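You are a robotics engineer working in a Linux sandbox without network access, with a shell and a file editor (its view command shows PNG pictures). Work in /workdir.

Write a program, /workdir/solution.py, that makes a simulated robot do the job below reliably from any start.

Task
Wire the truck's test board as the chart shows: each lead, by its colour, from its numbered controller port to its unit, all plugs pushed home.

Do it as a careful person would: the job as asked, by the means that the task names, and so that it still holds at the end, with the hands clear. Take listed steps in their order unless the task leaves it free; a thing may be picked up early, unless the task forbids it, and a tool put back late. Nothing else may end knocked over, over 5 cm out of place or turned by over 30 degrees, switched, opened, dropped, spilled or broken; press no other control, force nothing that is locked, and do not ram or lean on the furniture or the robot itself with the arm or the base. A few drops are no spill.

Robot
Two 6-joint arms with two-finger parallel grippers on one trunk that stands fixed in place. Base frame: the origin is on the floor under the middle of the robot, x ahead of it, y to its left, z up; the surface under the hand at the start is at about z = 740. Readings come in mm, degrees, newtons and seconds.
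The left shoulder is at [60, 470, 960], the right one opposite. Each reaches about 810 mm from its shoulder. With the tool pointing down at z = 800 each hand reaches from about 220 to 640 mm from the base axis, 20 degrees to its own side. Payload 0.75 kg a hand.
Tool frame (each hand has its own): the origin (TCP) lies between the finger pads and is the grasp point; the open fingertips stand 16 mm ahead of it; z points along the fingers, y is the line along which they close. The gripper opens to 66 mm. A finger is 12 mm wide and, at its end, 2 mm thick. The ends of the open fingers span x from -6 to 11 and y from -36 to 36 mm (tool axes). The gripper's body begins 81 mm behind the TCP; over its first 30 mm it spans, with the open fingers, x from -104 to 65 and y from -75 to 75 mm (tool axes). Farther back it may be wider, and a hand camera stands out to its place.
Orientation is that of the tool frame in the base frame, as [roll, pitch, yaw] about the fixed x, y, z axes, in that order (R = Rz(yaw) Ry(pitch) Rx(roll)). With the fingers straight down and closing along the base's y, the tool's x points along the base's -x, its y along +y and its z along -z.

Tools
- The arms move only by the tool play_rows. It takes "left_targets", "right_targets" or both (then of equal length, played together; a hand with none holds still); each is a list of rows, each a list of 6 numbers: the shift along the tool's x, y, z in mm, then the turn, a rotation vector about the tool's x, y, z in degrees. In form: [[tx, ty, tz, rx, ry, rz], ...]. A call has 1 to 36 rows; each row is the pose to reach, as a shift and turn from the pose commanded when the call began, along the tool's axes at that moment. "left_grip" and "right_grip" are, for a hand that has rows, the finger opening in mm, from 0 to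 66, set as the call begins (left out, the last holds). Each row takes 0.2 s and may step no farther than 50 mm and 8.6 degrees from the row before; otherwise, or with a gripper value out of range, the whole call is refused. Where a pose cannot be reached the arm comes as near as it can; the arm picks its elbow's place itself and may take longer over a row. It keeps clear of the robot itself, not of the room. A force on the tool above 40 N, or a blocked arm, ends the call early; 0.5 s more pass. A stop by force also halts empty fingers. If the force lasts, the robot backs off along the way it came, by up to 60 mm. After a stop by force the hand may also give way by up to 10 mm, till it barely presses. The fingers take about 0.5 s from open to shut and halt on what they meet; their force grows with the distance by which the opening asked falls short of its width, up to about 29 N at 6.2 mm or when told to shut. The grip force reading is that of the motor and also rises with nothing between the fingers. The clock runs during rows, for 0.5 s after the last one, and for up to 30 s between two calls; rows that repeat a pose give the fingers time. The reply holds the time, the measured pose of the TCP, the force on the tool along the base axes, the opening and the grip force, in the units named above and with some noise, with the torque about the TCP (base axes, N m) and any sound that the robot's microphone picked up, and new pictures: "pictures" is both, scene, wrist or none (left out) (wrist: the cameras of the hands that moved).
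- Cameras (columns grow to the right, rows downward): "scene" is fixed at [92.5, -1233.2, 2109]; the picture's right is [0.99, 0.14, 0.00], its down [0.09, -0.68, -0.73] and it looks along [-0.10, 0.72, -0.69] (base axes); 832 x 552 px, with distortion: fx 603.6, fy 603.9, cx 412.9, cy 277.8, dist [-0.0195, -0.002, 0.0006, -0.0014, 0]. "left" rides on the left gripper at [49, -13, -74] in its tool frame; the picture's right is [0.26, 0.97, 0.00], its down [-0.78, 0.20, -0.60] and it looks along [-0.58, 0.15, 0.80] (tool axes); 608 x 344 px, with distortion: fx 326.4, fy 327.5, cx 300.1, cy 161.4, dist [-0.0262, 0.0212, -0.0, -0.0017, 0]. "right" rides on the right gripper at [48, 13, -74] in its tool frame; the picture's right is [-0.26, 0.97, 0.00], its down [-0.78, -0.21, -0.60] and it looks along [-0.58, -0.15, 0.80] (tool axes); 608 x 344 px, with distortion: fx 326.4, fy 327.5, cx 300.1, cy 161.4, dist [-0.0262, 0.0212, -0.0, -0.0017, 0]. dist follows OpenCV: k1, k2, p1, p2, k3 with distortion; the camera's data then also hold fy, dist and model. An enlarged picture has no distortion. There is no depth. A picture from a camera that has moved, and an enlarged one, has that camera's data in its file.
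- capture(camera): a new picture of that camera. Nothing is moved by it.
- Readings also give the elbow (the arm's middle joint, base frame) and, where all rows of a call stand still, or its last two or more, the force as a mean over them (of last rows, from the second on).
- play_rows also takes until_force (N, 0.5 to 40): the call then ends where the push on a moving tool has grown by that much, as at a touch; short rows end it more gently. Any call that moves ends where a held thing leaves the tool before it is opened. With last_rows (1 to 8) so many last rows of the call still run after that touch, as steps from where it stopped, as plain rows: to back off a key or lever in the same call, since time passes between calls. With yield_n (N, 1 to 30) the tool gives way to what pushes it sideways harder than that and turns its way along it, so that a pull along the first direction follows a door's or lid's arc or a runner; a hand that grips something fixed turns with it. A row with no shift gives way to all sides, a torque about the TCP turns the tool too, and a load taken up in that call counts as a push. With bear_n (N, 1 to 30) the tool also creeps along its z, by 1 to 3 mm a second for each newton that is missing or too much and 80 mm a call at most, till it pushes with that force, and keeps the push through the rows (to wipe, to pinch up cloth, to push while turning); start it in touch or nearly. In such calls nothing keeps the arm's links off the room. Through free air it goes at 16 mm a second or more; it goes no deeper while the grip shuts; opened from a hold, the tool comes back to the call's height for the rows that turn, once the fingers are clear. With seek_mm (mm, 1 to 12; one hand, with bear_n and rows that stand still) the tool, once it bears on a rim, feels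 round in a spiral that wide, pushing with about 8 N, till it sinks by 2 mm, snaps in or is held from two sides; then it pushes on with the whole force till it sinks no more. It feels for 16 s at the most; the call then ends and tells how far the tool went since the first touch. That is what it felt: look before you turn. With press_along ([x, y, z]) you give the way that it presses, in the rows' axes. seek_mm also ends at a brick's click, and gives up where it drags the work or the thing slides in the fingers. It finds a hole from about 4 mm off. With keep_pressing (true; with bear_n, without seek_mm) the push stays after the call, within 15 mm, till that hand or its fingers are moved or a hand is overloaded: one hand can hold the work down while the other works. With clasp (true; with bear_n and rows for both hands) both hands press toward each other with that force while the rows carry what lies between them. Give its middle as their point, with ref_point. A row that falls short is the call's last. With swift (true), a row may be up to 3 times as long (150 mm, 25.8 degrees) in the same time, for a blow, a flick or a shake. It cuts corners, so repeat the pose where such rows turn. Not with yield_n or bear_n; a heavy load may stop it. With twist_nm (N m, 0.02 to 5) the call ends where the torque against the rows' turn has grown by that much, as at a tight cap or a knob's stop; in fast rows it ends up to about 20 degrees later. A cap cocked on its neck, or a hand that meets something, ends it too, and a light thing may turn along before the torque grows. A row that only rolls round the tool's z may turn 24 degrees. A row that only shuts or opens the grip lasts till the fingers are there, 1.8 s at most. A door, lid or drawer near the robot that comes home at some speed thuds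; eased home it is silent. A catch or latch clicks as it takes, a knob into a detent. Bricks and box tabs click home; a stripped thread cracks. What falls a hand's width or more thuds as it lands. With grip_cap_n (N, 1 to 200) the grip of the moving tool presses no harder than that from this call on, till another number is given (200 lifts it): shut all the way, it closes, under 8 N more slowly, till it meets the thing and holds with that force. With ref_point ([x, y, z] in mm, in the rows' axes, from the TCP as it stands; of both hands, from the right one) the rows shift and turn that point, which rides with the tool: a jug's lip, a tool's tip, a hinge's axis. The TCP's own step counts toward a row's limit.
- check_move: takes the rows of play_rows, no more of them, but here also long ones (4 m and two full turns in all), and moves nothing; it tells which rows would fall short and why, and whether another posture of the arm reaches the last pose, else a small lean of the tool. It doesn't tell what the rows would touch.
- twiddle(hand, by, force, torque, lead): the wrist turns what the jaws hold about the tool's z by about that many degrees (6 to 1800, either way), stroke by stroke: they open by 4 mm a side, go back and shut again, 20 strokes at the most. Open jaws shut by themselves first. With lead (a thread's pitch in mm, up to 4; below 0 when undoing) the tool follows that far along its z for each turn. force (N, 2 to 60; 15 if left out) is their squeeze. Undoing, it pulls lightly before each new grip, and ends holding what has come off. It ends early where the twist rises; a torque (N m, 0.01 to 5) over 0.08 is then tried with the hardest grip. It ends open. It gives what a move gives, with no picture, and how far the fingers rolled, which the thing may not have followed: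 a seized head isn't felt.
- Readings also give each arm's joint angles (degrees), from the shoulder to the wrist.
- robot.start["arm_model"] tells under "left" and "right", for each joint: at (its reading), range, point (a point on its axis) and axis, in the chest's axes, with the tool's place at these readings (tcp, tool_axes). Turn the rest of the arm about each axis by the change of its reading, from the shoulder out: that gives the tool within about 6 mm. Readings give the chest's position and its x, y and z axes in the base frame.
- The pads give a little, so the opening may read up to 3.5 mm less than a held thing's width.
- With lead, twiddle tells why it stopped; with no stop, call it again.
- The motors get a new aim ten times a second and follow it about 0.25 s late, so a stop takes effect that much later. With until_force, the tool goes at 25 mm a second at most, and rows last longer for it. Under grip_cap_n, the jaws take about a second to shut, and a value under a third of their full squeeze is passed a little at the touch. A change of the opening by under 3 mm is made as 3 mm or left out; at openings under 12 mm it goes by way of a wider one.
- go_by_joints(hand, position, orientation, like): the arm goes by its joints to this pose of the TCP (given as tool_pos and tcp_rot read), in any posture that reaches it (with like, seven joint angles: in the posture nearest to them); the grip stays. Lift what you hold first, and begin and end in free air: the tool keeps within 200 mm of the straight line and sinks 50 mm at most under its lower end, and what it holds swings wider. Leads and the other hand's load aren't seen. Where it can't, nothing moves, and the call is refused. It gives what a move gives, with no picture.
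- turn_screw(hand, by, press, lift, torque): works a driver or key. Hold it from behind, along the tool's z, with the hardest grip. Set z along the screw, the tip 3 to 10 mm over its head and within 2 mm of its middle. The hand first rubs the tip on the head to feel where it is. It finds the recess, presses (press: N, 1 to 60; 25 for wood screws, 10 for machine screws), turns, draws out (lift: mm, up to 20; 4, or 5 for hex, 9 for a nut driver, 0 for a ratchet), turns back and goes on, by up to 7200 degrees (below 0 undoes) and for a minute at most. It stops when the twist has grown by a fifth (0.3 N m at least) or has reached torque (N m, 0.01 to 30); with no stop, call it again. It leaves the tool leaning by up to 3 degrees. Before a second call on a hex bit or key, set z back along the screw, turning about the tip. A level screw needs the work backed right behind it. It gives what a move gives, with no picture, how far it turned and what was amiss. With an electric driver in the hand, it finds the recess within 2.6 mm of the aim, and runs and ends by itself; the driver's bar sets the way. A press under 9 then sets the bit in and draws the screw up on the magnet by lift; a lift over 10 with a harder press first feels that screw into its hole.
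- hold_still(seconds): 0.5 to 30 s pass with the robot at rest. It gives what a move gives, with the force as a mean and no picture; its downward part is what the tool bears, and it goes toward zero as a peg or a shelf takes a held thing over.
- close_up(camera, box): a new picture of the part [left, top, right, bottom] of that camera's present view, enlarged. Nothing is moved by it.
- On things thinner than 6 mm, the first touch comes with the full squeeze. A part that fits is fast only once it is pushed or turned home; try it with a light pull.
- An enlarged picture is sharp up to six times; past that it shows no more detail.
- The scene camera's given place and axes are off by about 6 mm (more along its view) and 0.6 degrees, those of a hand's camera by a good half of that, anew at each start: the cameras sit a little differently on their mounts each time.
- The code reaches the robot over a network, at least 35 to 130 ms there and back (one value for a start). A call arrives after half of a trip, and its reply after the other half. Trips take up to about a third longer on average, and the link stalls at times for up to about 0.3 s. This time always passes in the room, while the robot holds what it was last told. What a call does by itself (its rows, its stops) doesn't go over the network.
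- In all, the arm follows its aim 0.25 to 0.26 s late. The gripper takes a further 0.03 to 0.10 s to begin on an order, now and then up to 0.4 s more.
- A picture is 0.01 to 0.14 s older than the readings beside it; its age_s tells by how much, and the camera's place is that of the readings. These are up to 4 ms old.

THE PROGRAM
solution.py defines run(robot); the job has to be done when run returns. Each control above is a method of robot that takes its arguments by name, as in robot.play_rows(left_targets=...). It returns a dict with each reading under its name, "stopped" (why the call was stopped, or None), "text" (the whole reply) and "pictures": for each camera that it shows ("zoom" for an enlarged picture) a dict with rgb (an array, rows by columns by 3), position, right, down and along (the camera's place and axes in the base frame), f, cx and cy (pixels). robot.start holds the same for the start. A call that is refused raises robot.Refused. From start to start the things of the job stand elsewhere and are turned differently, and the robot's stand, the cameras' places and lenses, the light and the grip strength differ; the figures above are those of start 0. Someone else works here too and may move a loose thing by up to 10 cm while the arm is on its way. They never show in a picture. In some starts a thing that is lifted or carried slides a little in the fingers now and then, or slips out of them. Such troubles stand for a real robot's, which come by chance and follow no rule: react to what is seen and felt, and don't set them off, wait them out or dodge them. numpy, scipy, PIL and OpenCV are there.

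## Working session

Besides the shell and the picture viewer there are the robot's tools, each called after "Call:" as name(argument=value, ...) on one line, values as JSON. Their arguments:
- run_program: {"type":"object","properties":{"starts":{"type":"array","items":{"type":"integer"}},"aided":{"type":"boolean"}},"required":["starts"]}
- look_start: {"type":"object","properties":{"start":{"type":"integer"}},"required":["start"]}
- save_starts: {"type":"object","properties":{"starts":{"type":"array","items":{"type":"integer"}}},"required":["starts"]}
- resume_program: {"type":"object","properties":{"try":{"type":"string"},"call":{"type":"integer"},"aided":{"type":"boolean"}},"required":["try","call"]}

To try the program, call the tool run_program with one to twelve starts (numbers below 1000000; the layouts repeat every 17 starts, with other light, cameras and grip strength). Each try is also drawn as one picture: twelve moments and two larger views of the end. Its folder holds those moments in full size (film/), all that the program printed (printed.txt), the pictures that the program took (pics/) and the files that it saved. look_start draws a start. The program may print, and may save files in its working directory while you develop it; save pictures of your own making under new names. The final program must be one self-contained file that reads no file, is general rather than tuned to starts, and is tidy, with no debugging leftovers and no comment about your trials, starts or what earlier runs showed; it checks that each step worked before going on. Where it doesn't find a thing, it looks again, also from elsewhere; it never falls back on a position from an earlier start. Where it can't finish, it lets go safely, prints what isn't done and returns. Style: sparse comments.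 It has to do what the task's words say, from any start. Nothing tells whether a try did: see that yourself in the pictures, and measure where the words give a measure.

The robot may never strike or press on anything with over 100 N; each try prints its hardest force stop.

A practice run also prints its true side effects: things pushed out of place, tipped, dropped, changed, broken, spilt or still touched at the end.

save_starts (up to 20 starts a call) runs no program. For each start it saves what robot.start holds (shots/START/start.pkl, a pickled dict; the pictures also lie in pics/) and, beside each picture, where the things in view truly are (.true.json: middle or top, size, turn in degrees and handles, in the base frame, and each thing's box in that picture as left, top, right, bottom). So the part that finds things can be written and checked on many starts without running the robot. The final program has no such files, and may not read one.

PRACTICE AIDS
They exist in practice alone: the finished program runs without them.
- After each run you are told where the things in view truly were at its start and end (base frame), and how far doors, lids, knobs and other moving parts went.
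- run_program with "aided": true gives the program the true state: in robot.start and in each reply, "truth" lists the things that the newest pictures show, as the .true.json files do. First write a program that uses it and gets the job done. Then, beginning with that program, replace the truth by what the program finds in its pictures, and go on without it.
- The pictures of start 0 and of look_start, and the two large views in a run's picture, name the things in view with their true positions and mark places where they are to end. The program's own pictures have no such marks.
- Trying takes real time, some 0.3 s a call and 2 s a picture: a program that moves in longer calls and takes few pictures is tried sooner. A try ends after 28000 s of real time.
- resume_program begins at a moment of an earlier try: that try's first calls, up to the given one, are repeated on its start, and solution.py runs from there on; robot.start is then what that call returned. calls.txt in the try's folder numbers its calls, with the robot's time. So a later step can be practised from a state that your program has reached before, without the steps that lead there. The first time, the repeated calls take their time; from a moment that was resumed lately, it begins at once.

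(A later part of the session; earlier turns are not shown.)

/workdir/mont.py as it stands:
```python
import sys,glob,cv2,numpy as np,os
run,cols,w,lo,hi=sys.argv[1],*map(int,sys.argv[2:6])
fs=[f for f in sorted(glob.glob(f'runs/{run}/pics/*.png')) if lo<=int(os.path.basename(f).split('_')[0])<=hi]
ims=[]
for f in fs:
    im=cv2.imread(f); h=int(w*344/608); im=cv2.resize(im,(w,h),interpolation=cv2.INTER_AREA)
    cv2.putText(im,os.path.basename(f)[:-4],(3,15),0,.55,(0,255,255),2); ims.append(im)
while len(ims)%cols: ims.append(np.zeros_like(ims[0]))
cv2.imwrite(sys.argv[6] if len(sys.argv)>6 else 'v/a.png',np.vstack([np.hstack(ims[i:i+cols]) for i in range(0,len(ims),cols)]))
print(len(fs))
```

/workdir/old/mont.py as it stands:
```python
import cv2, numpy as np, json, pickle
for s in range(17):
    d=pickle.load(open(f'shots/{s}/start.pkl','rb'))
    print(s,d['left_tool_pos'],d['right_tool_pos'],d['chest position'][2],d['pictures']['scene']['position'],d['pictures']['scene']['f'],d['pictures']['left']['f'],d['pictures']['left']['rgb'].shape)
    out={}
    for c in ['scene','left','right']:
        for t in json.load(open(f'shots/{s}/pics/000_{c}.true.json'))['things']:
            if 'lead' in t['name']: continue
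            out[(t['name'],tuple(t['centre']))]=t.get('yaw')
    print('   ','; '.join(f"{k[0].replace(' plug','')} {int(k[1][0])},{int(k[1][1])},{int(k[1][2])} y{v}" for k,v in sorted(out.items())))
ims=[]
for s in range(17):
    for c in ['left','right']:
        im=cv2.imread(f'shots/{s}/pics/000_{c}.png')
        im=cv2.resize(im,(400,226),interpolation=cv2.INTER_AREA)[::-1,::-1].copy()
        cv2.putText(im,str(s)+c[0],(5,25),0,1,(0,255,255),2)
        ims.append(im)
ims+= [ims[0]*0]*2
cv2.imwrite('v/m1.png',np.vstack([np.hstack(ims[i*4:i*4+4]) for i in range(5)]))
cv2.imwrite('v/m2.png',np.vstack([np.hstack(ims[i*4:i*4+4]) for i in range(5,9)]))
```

Call:
run_program(starts=[116,117,118,119,120,121,124,125,126,129,140,156])

```text
start 116: the program ran to its end; ended at 896 s after 508 calls; force stops 0; side effects: none; picture: runs/049_start116/film.png
truly, at the start (base frame, mm): orange lead middle [280.0, 51.0, 743.0]; orange plug middle [310.0, -119.0, 746.0], turned -105.0 degrees; yellow lead middle [288.0, -135.0, 743.0]; yellow plug middle [268.0, 37.0, 746.0], turned -71.0 degrees; yellow plug middle [307.0, -307.0, 746.0], turned -102.0 degrees; red lead middle [335.0, -15.0, 743.0]; red plug middle [341.0, 158.0, 746.0], turned -37.0 degrees; red plug middle [326.0, -188.0, 746.0], turned -138.0 degrees; blue lead middle [352.0, -76.0, 743.0]; blue plug middle [333.0, 95.0, 746.0], turned -82.0 degrees; blue plug middle [367.0, -248.0, 746.0], turned -95.0 degrees; printed battery cover middle [380.0, 310.0, 749.0], turned -85.0 degrees; test board middle [517.0, -7.0, 768.0], turned -82.0 degrees; spares box right side middle [414.0, 387.0, 741.0], turned to -0.0 degrees (shut 90.0, open 0.0); spares box right front ear middle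 [325.0, 387.0, 741.0], turned to -0.0 degrees (shut 90.0, open 0.0); spares box right back ear middle [502.0, 387.0, 741.0], turned to 0.0 degrees (shut 90.0, open 0.0)
truly, at the end (base frame, mm): orange lead middle [483.0, 93.0, 853.0]; orange plug middle [461.0, 202.0, 785.0], turned 82.0 degrees; orange plug middle [501.0, -28.0, 787.0], turned -158.0 degrees; yellow lead middle [484.0, 107.0, 871.0]; yellow plug middle [472.0, 118.0, 785.0], turned -5.0 degrees; yellow plug middle [491.0, 43.0, 786.0], turned -159.0 degrees; red lead middle [510.0, -144.0, 838.0]; red plug middle [505.0, -63.0, 786.0], turned -19.0 degrees; red plug middle [504.0, -140.0, 785.0], turned -170.0 degrees; blue lead middle [513.0, -103.0, 852.0]; blue plug middle [496.0, 8.0, 787.0], turned 111.0 degrees; blue plug middle [516.0, -224.0, 785.0], turned 177.0 degrees; spares box front wall middle [325.0, 500.0, 741.0], turned to -0.0 degrees (shut 90.0, open 0.0); spares box wall top middle [295.0, 500.0, 741.0], turned to -0.0 degrees (shut 90.0, open 0.0); spares box right front ear middle [325.0, 387.0, 741.0], turned to -0.0 degrees (shut 90.0, open 0.0); spares box inner wall middle [266.0, 500.0, 741.0], turned to -0.0 degrees (shut 90.0, open 0.0)
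truly, parts that move: spares box right side turns from 90 (shut) to 0 (open) degrees: -0 at the start, -0 to -0 on the way, -0 at the end; spares box right front ear turns from 90 (shut) to 0 (open) degrees: -0 at the start, -0 to -0 on the way, -0 at the end; spares box right back ear turns from 90 (shut) to 0 (open) degrees: 0 at the start, 0 to 0 on the way, 0 at the end; spares box front wall turns from 90 (shut) to 0 (open) degrees: -0 at the start, -0 to -0 on the way, -0 at the end; spares box wall top turns from 90 (shut) to 0 (open) degrees: -0 at the start, -0 to -0 on the way, -0 at the end; spares box inner wall turns from 90 (shut) to 0 (open) degrees: -0 at the start, -0 to -0 on the way, -0 at the end

start 117: the program ran to its end; ended at 948 s after 516 calls; force stops 0; side effects: none; picture: runs/049_start117/film.png
truly, at the start (base frame, mm): orange lead middle [334.0, 215.0, 743.0]; orange plug middle [349.0, 387.0, 746.0], turned -86.0 degrees; orange plug middle [316.0, 43.0, 746.0], turned -114.0 degrees; yellow lead middle [280.0, 140.0, 743.0]; yellow plug middle [271.0, 313.0, 746.0], turned -77.0 degrees; yellow plug middle [288.0, -32.0, 746.0], turned -106.0 degrees; red lead middle [382.0, 196.0, 743.0]; red plug middle [385.0, 369.0, 746.0], turned -67.0 degrees; red plug middle [377.0, 24.0, 746.0], turned -119.0 degrees; blue lead middle [360.0, 93.0, 743.0]; blue plug middle [350.0, 266.0, 746.0], turned -70.0 degrees; blue plug middle [367.0, -79.0, 746.0], turned -104.0 degrees; test board middle [494.0, 126.0, 768.0], turned -87.0 degrees; printed battery cover middle [380.0, 460.0, 749.0], turned -85.0 degrees; spares box right front ear middle [325.0, 537.0, 741.0], turned to -0.0 degrees (shut 90.0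, open 0.0); spares box right side middle [414.0, 537.0, 741.0], turned to -0.0 degrees (shut 90.0, open 0.0)
truly, at the end (base frame, mm): orange lead middle [467.0, 209.0, 813.0]; orange plug middle [456.0, 339.0, 784.0], turned -146.0 degrees; yellow lead middle [491.0, 243.0, 865.0]; yellow plug middle [460.0, 255.0, 784.0], turned 2.0 degrees; yellow plug middle [474.0, 179.0, 787.0], turned 168.0 degrees; red lead middle [484.0, -9.0, 817.0]; red plug middle [473.0, -6.0, 784.0], turned -14.0 degrees; red plug middle [479.0, 71.0, 787.0], turned 169.0 degrees; blue lead middle [485.0, 22.0, 852.0]; blue plug middle [475.0, 143.0, 787.0], turned -12.0 degrees; blue plug middle [476.0, -91.0, 784.0], turned -163.0 degrees; trailer wheel middle [465.0, -506.0, 790.0], turned -90.0 degrees; printed battery cover middle [380.0, 460.0, 749.0], turned -85.0 degrees; spares box right front ear middle [325.0, 537.0, 741.0], turned to -0.0 degrees (shut 90.0, open 0.0); spares box right side middle [414.0, 537.0, 741.0], turned to -0.0 degrees (shut 90.0, open 0.0); wheel cradle middle [465.0, -535.0, 751.0], turned -90.0 degrees
truly, parts that move: spares box right front ear turns from 90 (shut) to 0 (open) degrees: -0 at the start, -0 to -0 on the way, -0 at the end; spares box right side turns from 90 (shut) to 0 (open) degrees: -0 at the start, -0 to -0 on the way, -0 at the end; spares box wall top turns from 90 (shut) to 0 (open) degrees: -0 at the start, -0 to -0 on the way, -0 at the end; spares box front wall turns from 90 (shut) to 0 (open) degrees: -0 at the start, -0 to -0 on the way, -0 at the end; spares box right back ear turns from 90 (shut) to 0 (open) degrees: 0 at the start, 0 to 0 on the way, 0 at the end

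start 118: the program ran to its end; ended at 911 s after 513 calls; force stops 0; side effects: none; picture: runs/049_start118/film.png
truly, at the start (base frame, mm): orange lead middle [292.0, 40.0, 743.0]; orange plug middle [293.0, 213.0, 746.0], turned -80.0 degrees; orange plug middle [290.0, -133.0, 746.0], turned -110.0 degrees; yellow lead middle [253.0, 17.0, 743.0]; yellow plug middle [259.0, -156.0, 746.0], turned -107.0 degrees; red lead middle [368.0, 0.0, 743.0]; red plug middle [378.0, 173.0, 746.0], turned -69.0 degrees; red plug middle [356.0, -172.0, 746.0], turned -122.0 degrees; blue lead middle [323.0, -118.0, 743.0]; blue plug middle [338.0, 55.0, 746.0], turned -76.0 degrees; blue plug middle [307.0, -290.0, 746.0], turned -112.0 degrees; test board middle [512.0, -61.0, 768.0], turned -97.0 degrees; printed battery cover middle [380.0, 310.0, 749.0], turned -85.0 degrees; spares box right front ear middle [325.0, 387.0, 741.0], turned to -0.0 degrees (shut 90.0, open 0.0); spares box right side middle [414.0, 387.0, 741.0], turned to -0.0 degrees (shut 90.0, open 0.0); spares box right back ear middle [502.0, 387.0, 741.0], turned to 0.0 degrees (shut 90.0, open 0.0)
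truly, at the end (base frame, mm): orange lead middle [512.0, 46.0, 849.0]; orange plug middle [510.0, 156.0, 785.0], turned 79.0 degrees; orange plug middle [493.0, -77.0, 787.0], turned -173.0 degrees; yellow lead middle [510.0, 67.0, 865.0]; yellow plug middle [499.0, 72.0, 785.0], turned 70.0 degrees; yellow plug middle [501.0, -5.0, 786.0], turned -173.0 degrees; red lead middle [497.0, -127.0, 868.0]; red plug middle [488.0, -112.0, 787.0], turned 98.0 degrees; red plug middle [470.0, -187.0, 785.0], turned -174.0 degrees; blue lead middle [460.0, -164.0, 825.0]; blue plug middle [460.0, -271.0, 785.0], turned -8.0 degrees; blue plug middle [496.0, -41.0, 786.0], turned -172.0 degrees; spares box front wall middle [325.0, 500.0, 741.0], turned to -0.0 degrees (shut 90.0, open 0.0); spares box wall top middle [295.0, 500.0, 741.0], turned to -0.0 degrees (shut 90.0, open 0.0); spares box right front ear middle [325.0, 387.0, 741.0], turned to -0.0 degrees (shut 90.0, open 0.0); spares box inner wall middle [266.0, 500.0, 741.0], turned to -0.0 degrees (shut 90.0, open 0.0)
truly, parts that move: spares box right front ear turns from 90 (shut) to 0 (open) degrees: -0 at the start, -0 to -0 on the way, -0 at the end; spares box right side turns from 90 (shut) to 0 (open) degrees: -0 at the start, -0 to -0 on the way, -0 at the end; spares box right back ear turns from 90 (shut) to 0 (open) degrees: 0 at the start, 0 to 0 on the way, 0 at the end; spares box right lid wing turns from 90 (shut) to 0 (open) degrees: 0 at the start, 0 to 0 on the way, 0 at the end; spares box front wall turns from 90 (shut) to 0 (open) degrees: -0 at the start, -0 to -0 on the way, -0 at the end; spares box inner wall turns from 90 (shut) to 0 (open) degrees: -0 at the start, -0 to -0 on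 the way, -0 at the end; spares box left front ear turns from 90 (shut) to 0 (open) degrees: -0 at the start, -0 to -0 on the way, -0 at the end; spares box wall top turns from 90 (shut) to 0 (open) degrees: -0 at the start, -0 to -0 on the way, -0 at the end

start 119: the program ran to its end; ended at 841 s after 484 calls; force stops 0; side effects: none; picture: runs/049_start119/film.png
truly, at the start (base frame, mm): orange lead middle [363.0, 22.0, 743.0]; orange plug middle [376.0, 194.0, 746.0], turned -84.0 degrees; orange plug middle [351.0, -150.0, 746.0], turned -107.0 degrees; yellow lead middle [277.0, 9.0, 743.0]; yellow plug middle [279.0, -163.0, 746.0], turned -108.0 degrees; red lead middle [428.0, 51.0, 743.0]; red plug middle [444.0, 224.0, 746.0], turned -70.0 degrees; red plug middle [411.0, -120.0, 746.0], turned -125.0 degrees; blue lead middle [378.0, -67.0, 743.0]; blue plug middle [408.0, 103.0, 746.0], turned -67.0 degrees; blue plug middle [338.0, -234.0, 746.0], turned -127.0 degrees; printed battery cover middle [430.0, 360.0, 749.0], turned -85.0 degrees; test board middle [572.0, -1.0, 768.0], turned -95.0 degrees; spares box right front ear middle [375.0, 437.0, 741.0], turned to -0.0 degrees (shut 90.0, open 0.0); spares box right side middle [464.0, 437.0, 741.0], turned to -0.0 degrees (shut 90.0, open 0.0)
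truly, at the end (base frame, mm): orange lead middle [556.0, 106.0, 852.0]; orange plug middle [563.0, 216.0, 785.0], turned -8.0 degrees; orange plug middle [552.0, -17.0, 786.0], turned -171.0 degrees; yellow lead middle [572.0, 118.0, 869.0]; yellow plug middle [556.0, 131.0, 785.0], turned 69.0 degrees; yellow plug middle [559.0, 54.0, 787.0], turned 159.0 degrees; red lead middle [556.0, -103.0, 874.0]; red plug middle [549.0, -53.0, 787.0], turned -22.0 degrees; red plug middle [532.0, -128.0, 785.0], turned -172.0 degrees; blue lead middle [545.0, -104.0, 852.0]; blue plug middle [556.0, 18.0, 787.0], turned -19.0 degrees; blue plug middle [524.0, -213.0, 785.0], turned 88.0 degrees; spares box right front ear middle [375.0, 437.0, 741.0], turned to -0.0 degrees (shut 90.0, open 0.0); spares box inner wall middle [316.0, 550.0, 741.0], turned to -0.0 degrees (shut 90.0, open 0.0); spares box wall top middle [345.0, 550.0, 741.0], turned to -0.0 degrees (shut 90.0, open 0.0); spares box front wall middle [374.0, 550.0, 741.0], turned to -0.0 degrees (shut 90.0, open 0.0)
truly, parts that move: spares box right front ear turns from 90 (shut) to 0 (open) degrees: -0 at the start, -0 to -0 on the way, -0 at the end; spares box right side turns from 90 (shut) to 0 (open) degrees: -0 at the start, -0 to -0 on the way, -0 at the end; spares box right back ear turns from 90 (shut) to 0 (open) degrees: 0 at the start, 0 to 0 on the way, 0 at the end; spares box right lid wing turns from 90 (shut) to 0 (open) degrees: 0 at the start, 0 to 0 on the way, 0 at the end; spares box inner wall turns from 90 (shut) to 0 (open) degrees: -0 at the start, -0 to -0 on the way, -0 at the end; spares box wall top turns from 90 (shut) to 0 (open) degrees: -0 at the start, -0 to -0 on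 the way, -0 at the end; spares box front wall turns from 90 (shut) to 0 (open) degrees: -0 at the start, -0 to -0 on the way, -0 at the end

start 120: the program ran to its end; ended at 892 s after 514 calls; force stops 0; side effects: none; picture: runs/049_start120/film.png
truly, at the start (base frame, mm): orange lead middle [303.0, 84.0, 743.0]; orange plug middle [282.0, 256.0, 746.0], turned -68.0 degrees; orange plug middle [324.0, -86.0, 746.0], turned -87.0 degrees; yellow lead middle [283.0, 82.0, 744.0]; yellow plug middle [321.0, 248.0, 746.0], turned -89.0 degrees; yellow plug middle [278.0, -87.0, 746.0], turned -159.0 degrees; red lead middle [386.0, 24.0, 743.0]; red plug middle [370.0, 196.0, 746.0], turned -60.0 degrees; red plug middle [400.0, -148.0, 746.0], turned -113.0 degrees; blue lead middle [298.0, -17.0, 747.0]; blue plug middle [323.0, 155.0, 746.0], turned -35.0 degrees; blue plug middle [257.0, -185.0, 746.0], turned 163.0 degrees; test board middle [516.0, 96.0, 768.0], turned -90.0 degrees; printed battery cover middle [380.0, 410.0, 749.0], turned -85.0 degrees
truly, at the end (base frame, mm): orange lead middle [493.0, 202.0, 850.0]; orange plug middle [486.0, 311.0, 785.0], turned 99.0 degrees; orange plug middle [498.0, 78.0, 787.0], turned 165.0 degrees; yellow lead middle [516.0, 163.0, 865.0]; yellow plug middle [487.0, 226.0, 785.0], turned 0.0 degrees; yellow plug middle [498.0, 150.0, 787.0], turned 77.0 degrees; red lead middle [511.0, 15.0, 874.0]; red plug middle [499.0, 42.0, 787.0], turned -14.0 degrees; red plug middle [489.0, -34.0, 785.0], turned -167.0 degrees; blue lead middle [499.0, 0.0, 853.0]; blue plug middle [498.0, 114.0, 787.0], turned -104.0 degrees; blue plug middle [490.0, -119.0, 785.0], turned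 103.0 degrees; printed battery cover middle [380.0, 410.0, 749.0], turned -85.0 degrees; spares box right front ear middle [325.0, 487.0, 741.0], turned to -0.0 degrees (shut 90.0, open 0.0); trailer wheel middle [465.0, -556.0, 790.0], turned -90.0 degrees; spares box right side middle [414.0, 487.0, 741.0], turned to -0.0 degrees (shut 90.0, open 0.0)
truly, parts that move: spares box right side turns from 90 (shut) to 0 (open) degrees: -0 at the start, -0 to -0 on the way, -0 at the end; spares box right front ear turns from 90 (shut) to 0 (open) degrees: -0 at the start, -0 to -0 on the way, -0 at the end; spares box front wall turns from 90 (shut) to 0 (open) degrees: -0 at the start, -0 to -0 on the way, -0 at the end; spares box wall top turns from 90 (shut) to 0 (open) degrees: -0 at the start, -0 to -0 on the way, -0 at the end; spares box right back ear turns from 90 (shut) to 0 (open) degrees: 0 at the start, 0 to 0 on the way, 0 at the end; spares box right lid wing turns from 90 (shut) to 0 (open) degrees: 0 at the start, 0 to 0 on the way, 0 at the end

start 121: the program ran to its end; ended at 879 s after 486 calls; force stops 0; side effects: none; picture: runs/049_start121/film.png
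truly, at the start (base frame, mm): orange lead middle [356.0, 6.0, 743.0]; orange plug middle [344.0, 178.0, 746.0], turned -77.0 degrees; orange plug middle [370.0, -166.0, 746.0], turned -106.0 degrees; yellow lead middle [277.0, -58.0, 743.0]; yellow plug middle [255.0, 113.0, 746.0], turned -73.0 degrees; yellow plug middle [297.0, -230.0, 746.0], turned -102.0 degrees; red lead middle [374.0, 64.0, 743.0]; red plug middle [370.0, 237.0, 746.0], turned -35.0 degrees; red plug middle [378.0, -109.0, 746.0], turned -131.0 degrees; blue lead middle [339.0, -66.0, 743.0]; blue plug middle [341.0, 107.0, 746.0], turned -71.0 degrees; blue plug middle [334.0, -239.0, 746.0], turned -109.0 degrees; test board middle [494.0, 33.0, 768.0], turned -91.0 degrees; printed battery cover middle [380.0, 360.0, 749.0], turned -85.0 degrees
truly, at the end (base frame, mm): orange lead middle [479.0, 135.0, 852.0]; orange plug middle [471.0, 249.0, 784.0], turned 19.0 degrees; orange plug middle [475.0, 16.0, 786.0], turned -166.0 degrees; yellow lead middle [482.0, 152.0, 870.0]; yellow plug middle [469.0, 164.0, 785.0], turned -17.0 degrees; yellow plug middle [477.0, 87.0, 787.0], turned -155.0 degrees; red lead middle [492.0, -60.0, 867.0]; red plug middle [474.0, -20.0, 786.0], turned -17.0 degrees; red plug middle [462.0, -96.0, 785.0], turned -165.0 degrees; blue lead middle [450.0, -73.0, 828.0]; blue plug middle [460.0, -181.0, 785.0], turned 11.0 degrees; blue plug middle [475.0, 51.0, 787.0], turned -155.0 degrees; spares box right front ear middle [325.0, 437.0, 741.0], turned to -0.0 degrees (shut 90.0, open 0.0); spares box wall top middle [295.0, 550.0, 741.0], turned to -0.0 degrees (shut 90.0, open 0.0); spares box front wall middle [325.0, 550.0, 741.0], turned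 to -0.0 degrees (shut 90.0, open 0.0); spares box inner wall middle [266.0, 550.0, 741.0], turned to -0.0 degrees (shut 90.0, open 0.0)
truly, parts that move: spares box right front ear turns from 90 (shut) to 0 (open) degrees: -0 at the start, -0 to -0 on the way, -0 at the end; spares box right side turns from 90 (shut) to 0 (open) degrees: -0 at the start, -0 to -0 on the way, -0 at the end; spares box inner wall turns from 90 (shut) to 0 (open) degrees: -0 at the start, -0 to -0 on the way, -0 at the end; spares box wall top turns from 90 (shut) to 0 (open) degrees: -0 at the start, -0 to -0 on the way, -0 at the end; spares box front wall turns from 90 (shut) to 0 (open) degrees: -0 at the start, -0 to -0 on the way, -0 at the end; spares box right back ear turns from 90 (shut) to 0 (open) degrees: 0 at the start, 0 to 0 on the way, 0 at the end

start 124: the program ran to its end; ended at 2131 s after 981 calls; force stops 0; side effects: none; picture: runs/049_start124/film.png
truly, at the start (base frame, mm): orange lead middle [325.0, 30.0, 743.0]; orange plug middle [336.0, 203.0, 746.0], turned -80.0 degrees; orange plug middle [311.0, -142.0, 746.0], turned -95.0 degrees; yellow lead middle [314.0, -46.0, 743.0]; yellow plug middle [311.0, 127.0, 746.0], turned -73.0 degrees; yellow plug middle [314.0, -218.0, 746.0], turned -103.0 degrees; red lead middle [397.0, 10.0, 743.0]; red plug middle [383.0, 182.0, 746.0], turned -61.0 degrees; red plug middle [409.0, -162.0, 746.0], turned -114.0 degrees; blue lead middle [387.0, -119.0, 743.0]; blue plug middle [366.0, 52.0, 746.0], turned -63.0 degrees; blue plug middle [407.0, -291.0, 746.0], turned -101.0 degrees; printed battery cover middle [430.0, 310.0, 749.0], turned -85.0 degrees; test board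 middle [558.0, -62.0, 768.0], turned -92.0 degrees; spares box right front ear middle [375.0, 387.0, 741.0], turned to -0.0 degrees (shut 90.0, open 0.0); spares box right side middle [464.0, 387.0, 741.0], turned to -0.0 degrees (shut 90.0, open 0.0)
truly, at the end (base frame, mm): orange plug middle [536.0, 154.0, 785.0], turned -5.0 degrees; yellow plug middle [534.0, 69.0, 785.0], turned -16.0 degrees; red lead middle [525.0, -101.0, 814.0]; red plug middle [525.0, -191.0, 785.0], turned 102.0 degrees; red plug middle [538.0, -116.0, 787.0], turned -168.0 degrees; blue lead middle [535.0, -171.0, 826.0]; blue plug middle [522.0, -276.0, 785.0], turned -3.0 degrees; spares box inner wall middle [316.0, 500.0, 741.0], turned to -0.0 degrees (shut 90.0, open 0.0); spares box wall top middle [345.0, 500.0, 741.0], turned to -0.0 degrees (shut 90.0, open 0.0); spares box front wall middle [375.0, 500.0, 741.0], turned to -0.0 degrees (shut 90.0, open 0.0); spares box right front ear middle [375.0, 387.0, 741.0], turned to -0.0 degrees (shut 90.0, open 0.0); spares box middle [464.0, 500.0, 741.0], turned -90.0 degrees; spares box right side middle [464.0, 387.0, 741.0], turned to -0.0 degrees (shut 90.0, open 0.0); printed battery cover middle [430.0, 310.0, 749.0], turned -85.0 degrees; spares box left front ear middle [375.0, 613.0, 741.0], turned to -0.0 degrees (shut 90.0, open 0.0); spares box left side middle [464.0, 613.0, 741.0], turned to -0.0 degrees (shut 90.0, open 0.0)
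truly, parts that move: spares box right front ear turns from 90 (shut) to 0 (open) degrees: -0 at the start, -0 to -0 on the way, -0 at the end; spares box right side turns from 90 (shut) to 0 (open) degrees: -0 at the start, -0 to -0 on the way, -0 at the end; spares box right back ear turns from 90 (shut) to 0 (open) degrees: 0 at the start, 0 to 0 on the way, 0 at the end; spares box wall top turns from 90 (shut) to 0 (open) degrees: -0 at the start, -0 to -0 on the way, -0 at the end; spares box right lid wing turns from 90 (shut) to 0 (open) degrees: 0 at the start, 0 to 0 on the way, 0 at the end; spares box back wall turns from 90 (shut) to 0 (open) degrees: -0 at the start, -0 to -0 on the way, -0 at the end; spares box inner wall turns from 90 (shut) to 0 (open) degrees: -0 at the start, -0 to -0 on the way, -0 at the end; spares box front wall turns from 90 (shut) to 0 (open) degrees: -0 at the start, -0 to -0 on the way, -0 at the end
Not done: the orange lead is not home in port 3

start 125: the program ran to its end; ended at 881 s after 496 calls; force stops 0; side effects: none; picture: runs/049_start125/film.png
truly, at the start (base frame, mm): orange lead middle [297.0, 43.0, 743.0]; orange plug middle [293.0, 216.0, 746.0], turned 100.0 degrees; orange plug middle [305.0, -129.0, 746.0], turned 96.0 degrees; yellow lead middle [317.0, 111.0, 743.0]; yellow plug middle [323.0, 284.0, 746.0], turned 66.0 degrees; yellow plug middle [314.0, -62.0, 746.0], turned 145.0 degrees; red lead middle [387.0, 58.0, 743.0]; red plug middle [386.0, 230.0, 746.0], turned -65.0 degrees; red plug middle [385.0, -115.0, 746.0], turned -119.0 degrees; blue lead middle [342.0, 21.0, 743.0]; blue plug middle [331.0, 193.0, 746.0], turned -69.0 degrees; blue plug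 middle [353.0, -151.0, 746.0], turned -108.0 degrees; printed battery cover middle [380.0, 410.0, 749.0], turned -85.0 degrees; test board middle [515.0, 54.0, 768.0], turned -83.0 degrees; spares box right front ear middle [325.0, 487.0, 741.0], turned to -0.0 degrees (shut 90.0, open 0.0); spares box right side middle [414.0, 487.0, 741.0], turned to -0.0 degrees (shut 90.0, open 0.0)
truly, at the end (base frame, mm): orange lead middle [465.0, 159.0, 826.0]; orange plug middle [498.0, 34.0, 786.0], turned -8.0 degrees; orange plug middle [461.0, 264.0, 785.0], turned -175.0 degrees; yellow lead middle [498.0, 124.0, 871.0]; yellow plug middle [471.0, 180.0, 785.0], turned -6.0 degrees; yellow plug middle [490.0, 105.0, 787.0], turned 173.0 degrees; red lead middle [540.0, -48.0, 862.0]; blue lead middle [518.0, -52.0, 847.0]; blue plug middle [494.0, 70.0, 786.0], turned -6.0 degrees; blue plug middle [512.0, -163.0, 785.0], turned 102.0 degrees; spares box right front ear middle [325.0, 487.0, 741.0], turned to -0.0 degrees (shut 90.0, open 0.0); printed battery cover middle [380.0, 410.0, 749.0], turned -85.0 degrees; trailer wheel middle [465.0, -556.0, 790.0], turned -90.0 degrees; spares box right side middle [414.0, 487.0, 741.0], turned to -0.0 degrees (shut 90.0, open 0.0); spares box front wall middle [324.0, 600.0, 741.0], turned to -0.0 degrees (shut 90.0, open 0.0); spares box wall top middle [295.0, 600.0, 741.0], turned to -0.0 degrees (shut 90.0, open 0.0)
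truly, parts that move: spares box right front ear turns from 90 (shut) to 0 (open) degrees: -0 at the start, -0 to -0 on the way, -0 at the end; spares box right side turns from 90 (shut) to 0 (open) degrees: -0 at the start, -0 to -0 on the way, -0 at the end; spares box inner wall turns from 90 (shut) to 0 (open) degrees: -0 at the start, -0 to -0 on the way, -0 at the end; spares box right back ear turns from 90 (shut) to 0 (open) degrees: 0 at the start, 0 to 0 on the way, 0 at the end; spares box front wall turns from 90 (shut) to 0 (open) degrees: -0 at the start, -0 to -0 on the way, -0 at the end; spares box wall top turns from 90 (shut) to 0 (open) degrees: -0 at the start, -0 to -0 on the way, -0 at the end

start 126: the program ran to its end; ended at 927 s after 534 calls; force stops 0; side effects: none; picture: runs/049_start126/film.png
truly, at the start (base frame, mm): orange lead middle [264.0, 136.0, 743.0]; orange plug middle [285.0, -35.0, 746.0], turned -88.0 degrees; yellow lead middle [266.0, 16.0, 743.0]; yellow plug middle [249.0, 188.0, 746.0], turned -82.0 degrees; yellow plug middle [279.0, -156.0, 746.0], turned -131.0 degrees; red lead middle [345.0, 161.0, 743.0]; red plug middle [328.0, 333.0, 746.0], turned -60.0 degrees; red plug middle [360.0, -11.0, 746.0], turned -113.0 degrees; blue lead middle [405.0, 25.0, 743.0]; blue plug middle [409.0, 198.0, 746.0], turned -73.0 degrees; blue plug middle [399.0, -147.0, 746.0], turned -108.0 degrees; printed battery cover middle [380.0, 460.0, 749.0], turned -85.0 degrees; test board middle [528.0, 91.0, 768.0], turned -85.0 degrees; spares box right side middle [414.0, 537.0, 741.0], turned to -0.0 degrees (shut 90.0, open 0.0); spares box right front ear middle [325.0, 537.0, 741.0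], turned to -0.0 degrees (shut 90.0, open 0.0); spares box right back ear middle [502.0, 537.0, 741.0], turned to 0.0 degrees (shut 90.0, open 0.0)
truly, at the end (base frame, mm): orange lead middle [512.0, 197.0, 845.0]; orange plug middle [482.0, 303.0, 784.0], turned 103.0 degrees; yellow lead middle [473.0, 227.0, 822.0]; yellow plug middle [505.0, 144.0, 787.0], turned 81.0 degrees; yellow plug middle [489.0, 219.0, 785.0], turned 171.0 degrees; red lead middle [526.0, -15.0, 874.0]; red plug middle [511.0, -41.0, 785.0], turned -163.0 degrees; blue lead middle [519.0, -13.0, 852.0]; blue plug middle [508.0, 108.0, 787.0], turned -10.0 degrees; blue plug middle [517.0, -125.0, 784.0], turned -175.0 degrees; trailer wheel middle [465.0, -506.0, 790.0], turned -90.0 degrees; printed battery cover middle [380.0, 460.0, 749.0], turned -85.0 degrees; spares box right front ear middle [325.0, 537.0, 741.0], turned to -0.0 degrees (shut 90.0, open 0.0); spares box right side middle [414.0, 537.0, 741.0], turned to -0.0 degrees (shut 90.0, open 0.0); wheel cradle middle [465.0, -535.0, 751.0], turned -90.0 degrees; spares box front wall middle [324.0, 650.0, 741.0], turned to -0.0 degrees (shut 90.0, open 0.0)
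truly, parts that move: spares box right side turns from 90 (shut) to 0 (open) degrees: -0 at the start, -0 to -0 on the way, -0 at the end; spares box right front ear turns from 90 (shut) to 0 (open) degrees: -0 at the start, -0 to -0 on the way, -0 at the end; spares box right back ear turns from 90 (shut) to 0 (open) degrees: 0 at the start, 0 to 0 on the way, 0 at the end; spares box front wall turns from 90 (shut) to 0 (open) degrees: -0 at the start, -0 to -0 on the way, -0 at the end

start 129: the program ran to its end; ended at 965 s after 525 calls; force stops 0; side effects: none; picture: runs/049_start129/film.png
truly, at the start (base frame, mm): orange lead middle [440.0, -21.0, 743.0]; orange plug middle [456.0, 151.0, 746.0], turned 101.0 degrees; orange plug middle [420.0, -192.0, 746.0], turned -112.0 degrees; yellow lead middle [277.0, -39.0, 743.0]; yellow plug middle [276.0, -211.0, 746.0], turned -109.0 degrees; red lead middle [454.0, 100.0, 744.0]; red plug middle [442.0, 272.0, 746.0], turned 155.0 degrees; red plug middle [475.0, -72.0, 746.0], turned 39.0 degrees; blue lead middle [419.0, -84.0, 744.0]; blue plug middle [467.0, 82.0, 746.0], turned -106.0 degrees; blue plug middle [383.0, -252.0, 746.0], turned -174.0 degrees; printed battery cover middle [430.0, 360.0, 749.0], turned -85.0 degrees; test board middle [578.0, 14.0, 768.0], turned -93.0 degrees; spares box right front ear middle [375.0, 437.0, 741.0], turned to -0.0 degrees (shut 90.0, open 0.0); spares box right side middle [464.0, 437.0, 741.0], turned to -0.0 degrees (shut 90.0, open 0.0)
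truly, at the end (base frame, mm): orange lead middle [555.0, 111.0, 852.0]; orange plug middle [559.0, 230.0, 785.0], turned 5.0 degrees; orange plug middle [558.0, -3.0, 786.0], turned -166.0 degrees; yellow lead middle [570.0, 139.0, 866.0]; yellow plug middle [556.0, 145.0, 785.0], turned 72.0 degrees; yellow plug middle [562.0, 68.0, 786.0], turned -147.0 degrees; red lead middle [592.0, -76.0, 833.0]; red plug middle [543.0, -115.0, 785.0], turned -170.0 degrees; blue lead middle [551.0, -88.0, 852.0]; blue plug middle [539.0, -200.0, 785.0], turned -179.0 degrees; spares box right front ear middle [375.0, 437.0, 741.0], turned to -0.0 degrees (shut 90.0, open 0.0); spares box inner wall middle [316.0, 550.0, 741.0], turned to -0.0 degrees (shut 90.0, open 0.0); spares box wall top middle [345.0, 550.0, 741.0], turned to -0.0 degrees (shut 90.0, open 0.0); spares box front wall middle [375.0, 550.0, 741.0], turned to -0.0 degrees (shut 90.0, open 0.0); printed battery cover middle [430.0, 360.0, 749.0], turned -85.0 degrees; spares box right side middle [464.0, 437.0, 741.0], turned to -0.0 degrees (shut 90.0, open 0.0)
truly, parts that move: spares box right front ear turns from 90 (shut) to 0 (open) degrees: -0 at the start, -0 to -0 on the way, -0 at the end; spares box right side turns from 90 (shut) to 0 (open) degrees: -0 at the start, -0 to -0 on the way, -0 at the end; spares box right lid wing turns from 90 (shut) to 0 (open) degrees: 0 at the start, 0 to 0 on the way, 0 at the end; spares box front wall turns from 90 (shut) to 0 (open) degrees: -0 at the start, -0 to -0 on the way, -0 at the end; spares box lid turns from 90 (shut) to 0 (open) degrees: -0 at the start, -0 to -0 on the way, -0 at the end; spares box right back ear turns from 90 (shut) to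 0 (open) degrees: 0 at the start, 0 to 0 on the way, 0 at the end; spares box inner wall turns from 90 (shut) to 0 (open) degrees: -0 at the start, -0 to -0 on the way, -0 at the end; spares box wall top turns from 90 (shut) to 0 (open) degrees: -0 at the start, -0 to -0 on the way, -0 at the end

start 140: the program ran to its end; ended at 893 s after 509 calls; force stops 0; side effects: none; picture: runs/049_start140/film.png
truly, at the start (base frame, mm): orange lead middle [340.0, 28.0, 743.0]; orange plug middle [290.0, 194.0, 746.0], turned -68.0 degrees; orange plug middle [385.0, -139.0, 746.0], turned -75.0 degrees; yellow lead middle [312.0, 50.0, 744.0]; yellow plug middle [329.0, 219.0, 746.0], turned -67.0 degrees; yellow plug middle [299.0, -120.0, 746.0], turned -152.0 degrees; red lead middle [350.0, 94.0, 743.0]; red plug middle [358.0, 265.0, 746.0], turned -36.0 degrees; red plug middle [304.0, -69.0, 746.0], turned -155.0 degrees; blue lead middle [373.0, -41.0, 743.0]; blue plug middle [367.0, 131.0, 746.0], turned -71.0 degrees; blue plug middle [369.0, -213.0, 746.0], turned -105.0 degrees; test board middle [501.0, 75.0, 768.0], turned -87.0 degrees; printed battery cover middle [380.0, 410.0, 749.0], turned -85.0 degrees; spares box right side middle [414.0, 487.0, 741.0], turned to -0.0 degrees (shut 90.0, open 0.0); spares box right front ear middle [325.0, 487.0, 741.0], turned to -0.0 degrees (shut 90.0, open 0.0)
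truly, at the end (base frame, mm): orange lead middle [475.0, 179.0, 852.0]; orange plug middle [462.0, 289.0, 785.0], turned 23.0 degrees; orange plug middle [483.0, 56.0, 787.0], turned -161.0 degrees; yellow lead middle [491.0, 181.0, 868.0]; yellow plug middle [466.0, 204.0, 785.0], turned 90.0 degrees; yellow plug middle [480.0, 128.0, 787.0], turned 168.0 degrees; red lead middle [494.0, -27.0, 875.0]; red plug middle [485.0, 21.0, 787.0], turned -15.0 degrees; red plug middle [479.0, -56.0, 784.0], turned -164.0 degrees; blue lead middle [484.0, -31.0, 852.0]; blue plug middle [482.0, 92.0, 787.0], turned -10.0 degrees; blue plug middle [482.0, -141.0, 785.0], turned 95.0 degrees; printed battery cover middle [380.0, 410.0, 749.0], turned -85.0 degrees; spares box right front ear middle [325.0, 487.0, 741.0], turned to -0.0 degrees (shut 90.0, open 0.0); trailer wheel middle [465.0, -556.0, 790.0], turned -90.0 degrees; spares box right side middle [414.0, 487.0, 741.0], turned to -0.0 degrees (shut 90.0, open 0.0)
truly, parts that move: spares box right side turns from 90 (shut) to 0 (open) degrees: -0 at the start, -0 to -0 on the way, -0 at the end; spares box right front ear turns from 90 (shut) to 0 (open) degrees: -0 at the start, -0 to -0 on the way, -0 at the end; spares box front wall turns from 90 (shut) to 0 (open) degrees: -0 at the start, -0 to -0 on the way, -0 at the end; spares box right back ear turns from 90 (shut) to 0 (open) degrees: 0 at the start, 0 to 0 on the way, 0 at the end; spares box inner wall turns from 90 (shut) to 0 (open) degrees: -0 at the start, -0 to -0 on the way, -0 at the end

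start 156: the program ran to its end; ended at 1041 s after 567 calls; force stops 0; side effects: none; picture: runs/049_start156/film.png
truly, at the start (base frame, mm): orange lead middle [343.0, 144.0, 743.0]; orange plug middle [333.0, 316.0, 746.0], turned -77.0 degrees; orange plug middle [352.0, -29.0, 746.0], turned -106.0 degrees; yellow lead middle [325.0, -37.0, 743.0]; yellow plug middle [299.0, 134.0, 746.0], turned -72.0 degrees; yellow plug middle [349.0, -208.0, 746.0], turned -101.0 degrees; red lead middle [408.0, 74.0, 743.0]; red plug middle [371.0, 241.0, 746.0], turned -38.0 degrees; red plug middle [450.0, -93.0, 746.0], turned -80.0 degrees; blue lead middle [419.0, -77.0, 743.0]; blue plug middle [452.0, 92.0, 746.0], turned -83.0 degrees; blue plug middle [384.0, -246.0, 746.0], turned -111.0 degrees; test board middle [555.0, 52.0, 768.0], turned -89.0 degrees; printed battery cover middle [430.0, 360.0, 749.0], turned -85.0 degrees
truly, at the end (base frame, mm): orange lead middle [544.0, 159.0, 847.0]; orange plug middle [524.0, 266.0, 785.0], turned 95.0 degrees; orange plug middle [536.0, 34.0, 788.0], turned 166.0 degrees; yellow lead middle [513.0, 93.0, 812.0]; yellow plug middle [536.0, 105.0, 787.0], turned -14.0 degrees; yellow plug middle [525.0, 181.0, 785.0], turned 88.0 degrees; red lead middle [543.0, 5.0, 809.0]; red plug middle [528.0, -78.0, 784.0], turned -24.0 degrees; red plug middle [537.0, -3.0, 787.0], turned 167.0 degrees; blue lead middle [533.0, -54.0, 851.0]; blue plug middle [536.0, 70.0, 787.0], turned -15.0 degrees; blue plug middle [528.0, -164.0, 785.0], turned 92.0 degrees; spares box right front ear middle [375.0, 437.0, 741.0], turned to -0.0 degrees (shut 90.0, open 0.0); spares box inner wall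 middle [316.0, 550.0, 741.0], turned to -0.0 degrees (shut 90.0, open 0.0); spares box front wall middle [375.0, 550.0, 741.0], turned to -0.0 degrees (shut 90.0, open 0.0); printed battery cover middle [430.0, 360.0, 749.0], turned -85.0 degrees
truly, parts that move: spares box right front ear turns from 90 (shut) to 0 (open) degrees: -0 at the start, -0 to -0 on the way, -0 at the end; spares box right side turns from 90 (shut) to 0 (open) degrees: -0 at the start, -0 to -0 on the way, -0 at the end; spares box right back ear turns from 90 (shut) to 0 (open) degrees: 0 at the start, 0 to 0 on the way, 0 at the end; spares box inner wall turns from 90 (shut) to 0 (open) degrees: -0 at the start, -0 to -0 on the way, -0 at the end; spares box front wall turns from 90 (shut) to 0 (open) degrees: -0 at the start, -0 to -0 on the way, -0 at the end; spares box wall top turns from 90 (shut) to 0 (open) degrees: -0 at the start, -0 to -0 on the way, -0 at the end; spares box right lid wing turns from 90 (shut) to 0 (open) degrees: 0 at the start, 0 to 0 on the way, 0 at the end
```

View /workdir/runs/049_start124/film.png

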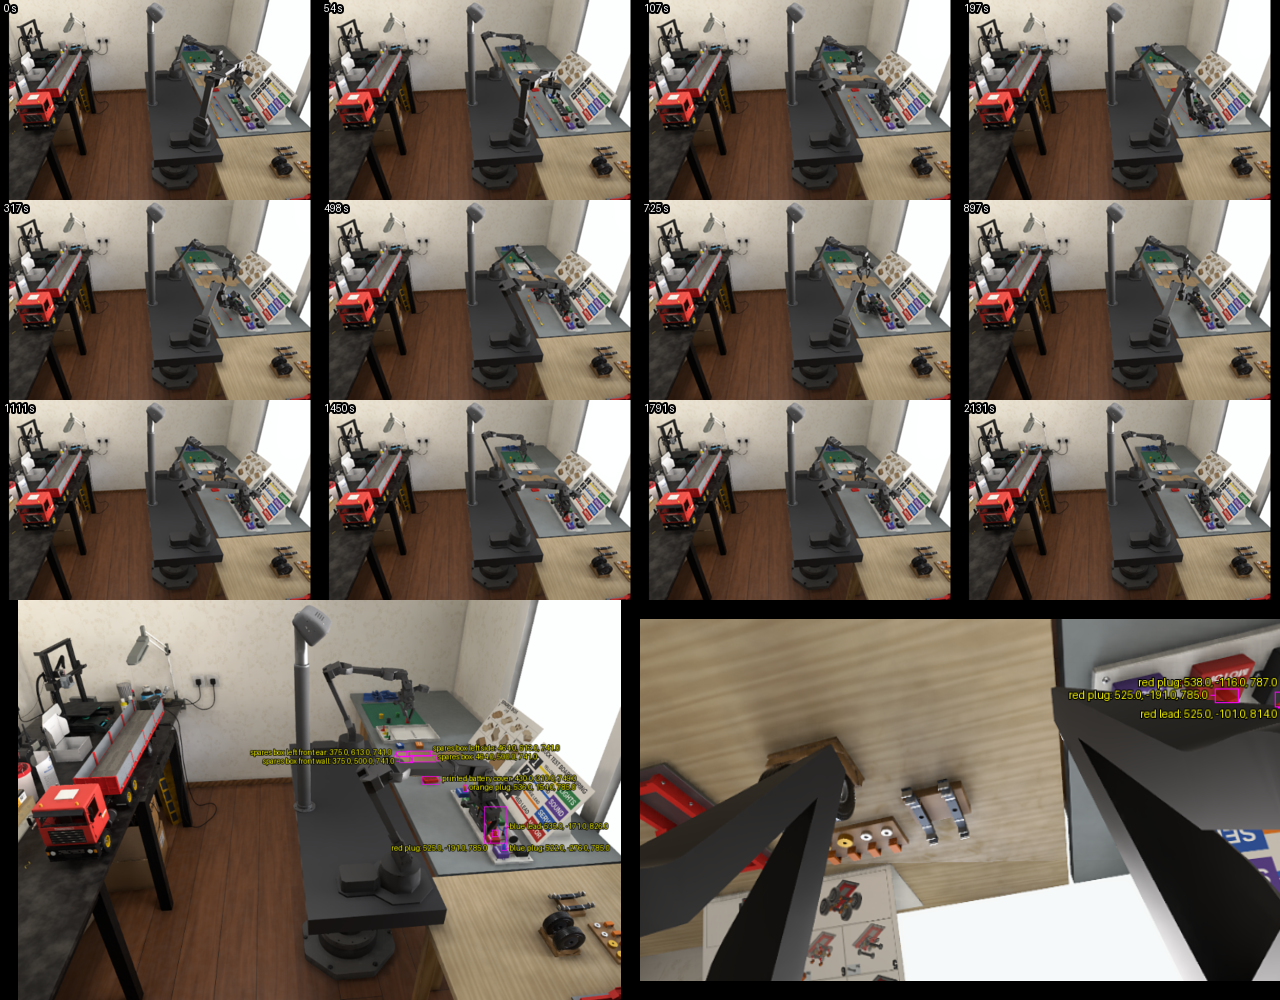

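```bash
cd /workdir; ls runs/049_start156/pics/*.png | tail -24 | xargs -n1 basename | tr '\n' ' '; echo; ls runs/049_start124/pics/*.png | xargs -n1 basename | sed 's/.png//; s/_zoom/z/; s/_left/l/; s/_right/r/' | tr '\n' ' ' | cut -c300-
```

```text
502_zoom.png 505_zoom.png 509_zoom.png 517_zoom.png 538_zoom.png 543_left.png 548_zoom.png 551_right.png 554_zoom.png 556_zoom.png 562_zoom.png 565_zoom.png 568_zoom.png 572_zoom.png 580_zoom.png 598_zoom.png 603_zoom.png 605_zoom.png 607_zoom.png 609_zoom.png 613_zoom.png 615_zoom.png 617_zoom.png 619_zoom.png 
 1042l 1046r 1048r 108z 112z 115z 120z 127z 141z 147r 150r 154z 156z 166r 170r 173z 175z 181z 184z 188z 192z 200z 220z 225r 226z 227z 228z 232r 236l 237z 238z 239z 245z 247z 252z 256z 259z 263z 270z 283z 289r 294z 296z 308l 314z 316z 321z 324z 328z 332z 339z 352z 357z 359r 360z 361z 362z 366r 370l 371z 372z 373z 378z 380z 386z 388z 390z 397z 399z 401z 403z 406z 411z 418z 433z 442r 443z 444z 445z 448r 453l 454z 455z 456z 459l 463r 466r 471l 474l 478r 480r 482r 486l 492z 494z 500z 503z 506z 510z 519z 530z 535r 540z 542z 548z 551z 554z 558z 565z 584z 589l 592l 596r 600r 604l 607l 611r 614r 618l 621l 623l 627r 629r 631r 634z 637r 640r 644l 648l 652r 655r 659l 662l 666r 668r 670r 674z 677r 680r 684l 687l 691r 694r 699l 702l 706r 708r 710r 713z 716r 719r 723l 726l 731r 734r 738l 741l 745r 747r 749r 753l 755l 757l 762r 764r 768l 770l 773z 776l 779l 783r 786r 791l 794l 798r 801r 805l 807l 809l 813r 815r 817r 821l 823l 828r 830r 835z 837z 842z 845z 848z 852z 858z 870z 876l 879l 883r 886r 890l 893l 897r 900r 904l 907l 909l 913r 915r 917r 921l 923l 927r 929r 932r 935r 939l 942l 947r 950r 954l 957l 961r 963r 965r 969l 971l 973l 977r 979r 983l 985l 989l 990z 991z 992z 995l 999r 
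```

```bash
cd /workdir && python mont.py 049_start124 4 380 478 640 && python - <<'EOF'
import cv2
cv2.imwrite('/workdir/v/a.png', cv2.imread('/workdir/v/a.png'))
EOF
python mont.py 049_start156 3 500 603 619 v/b.png
```

```text
38
8
```

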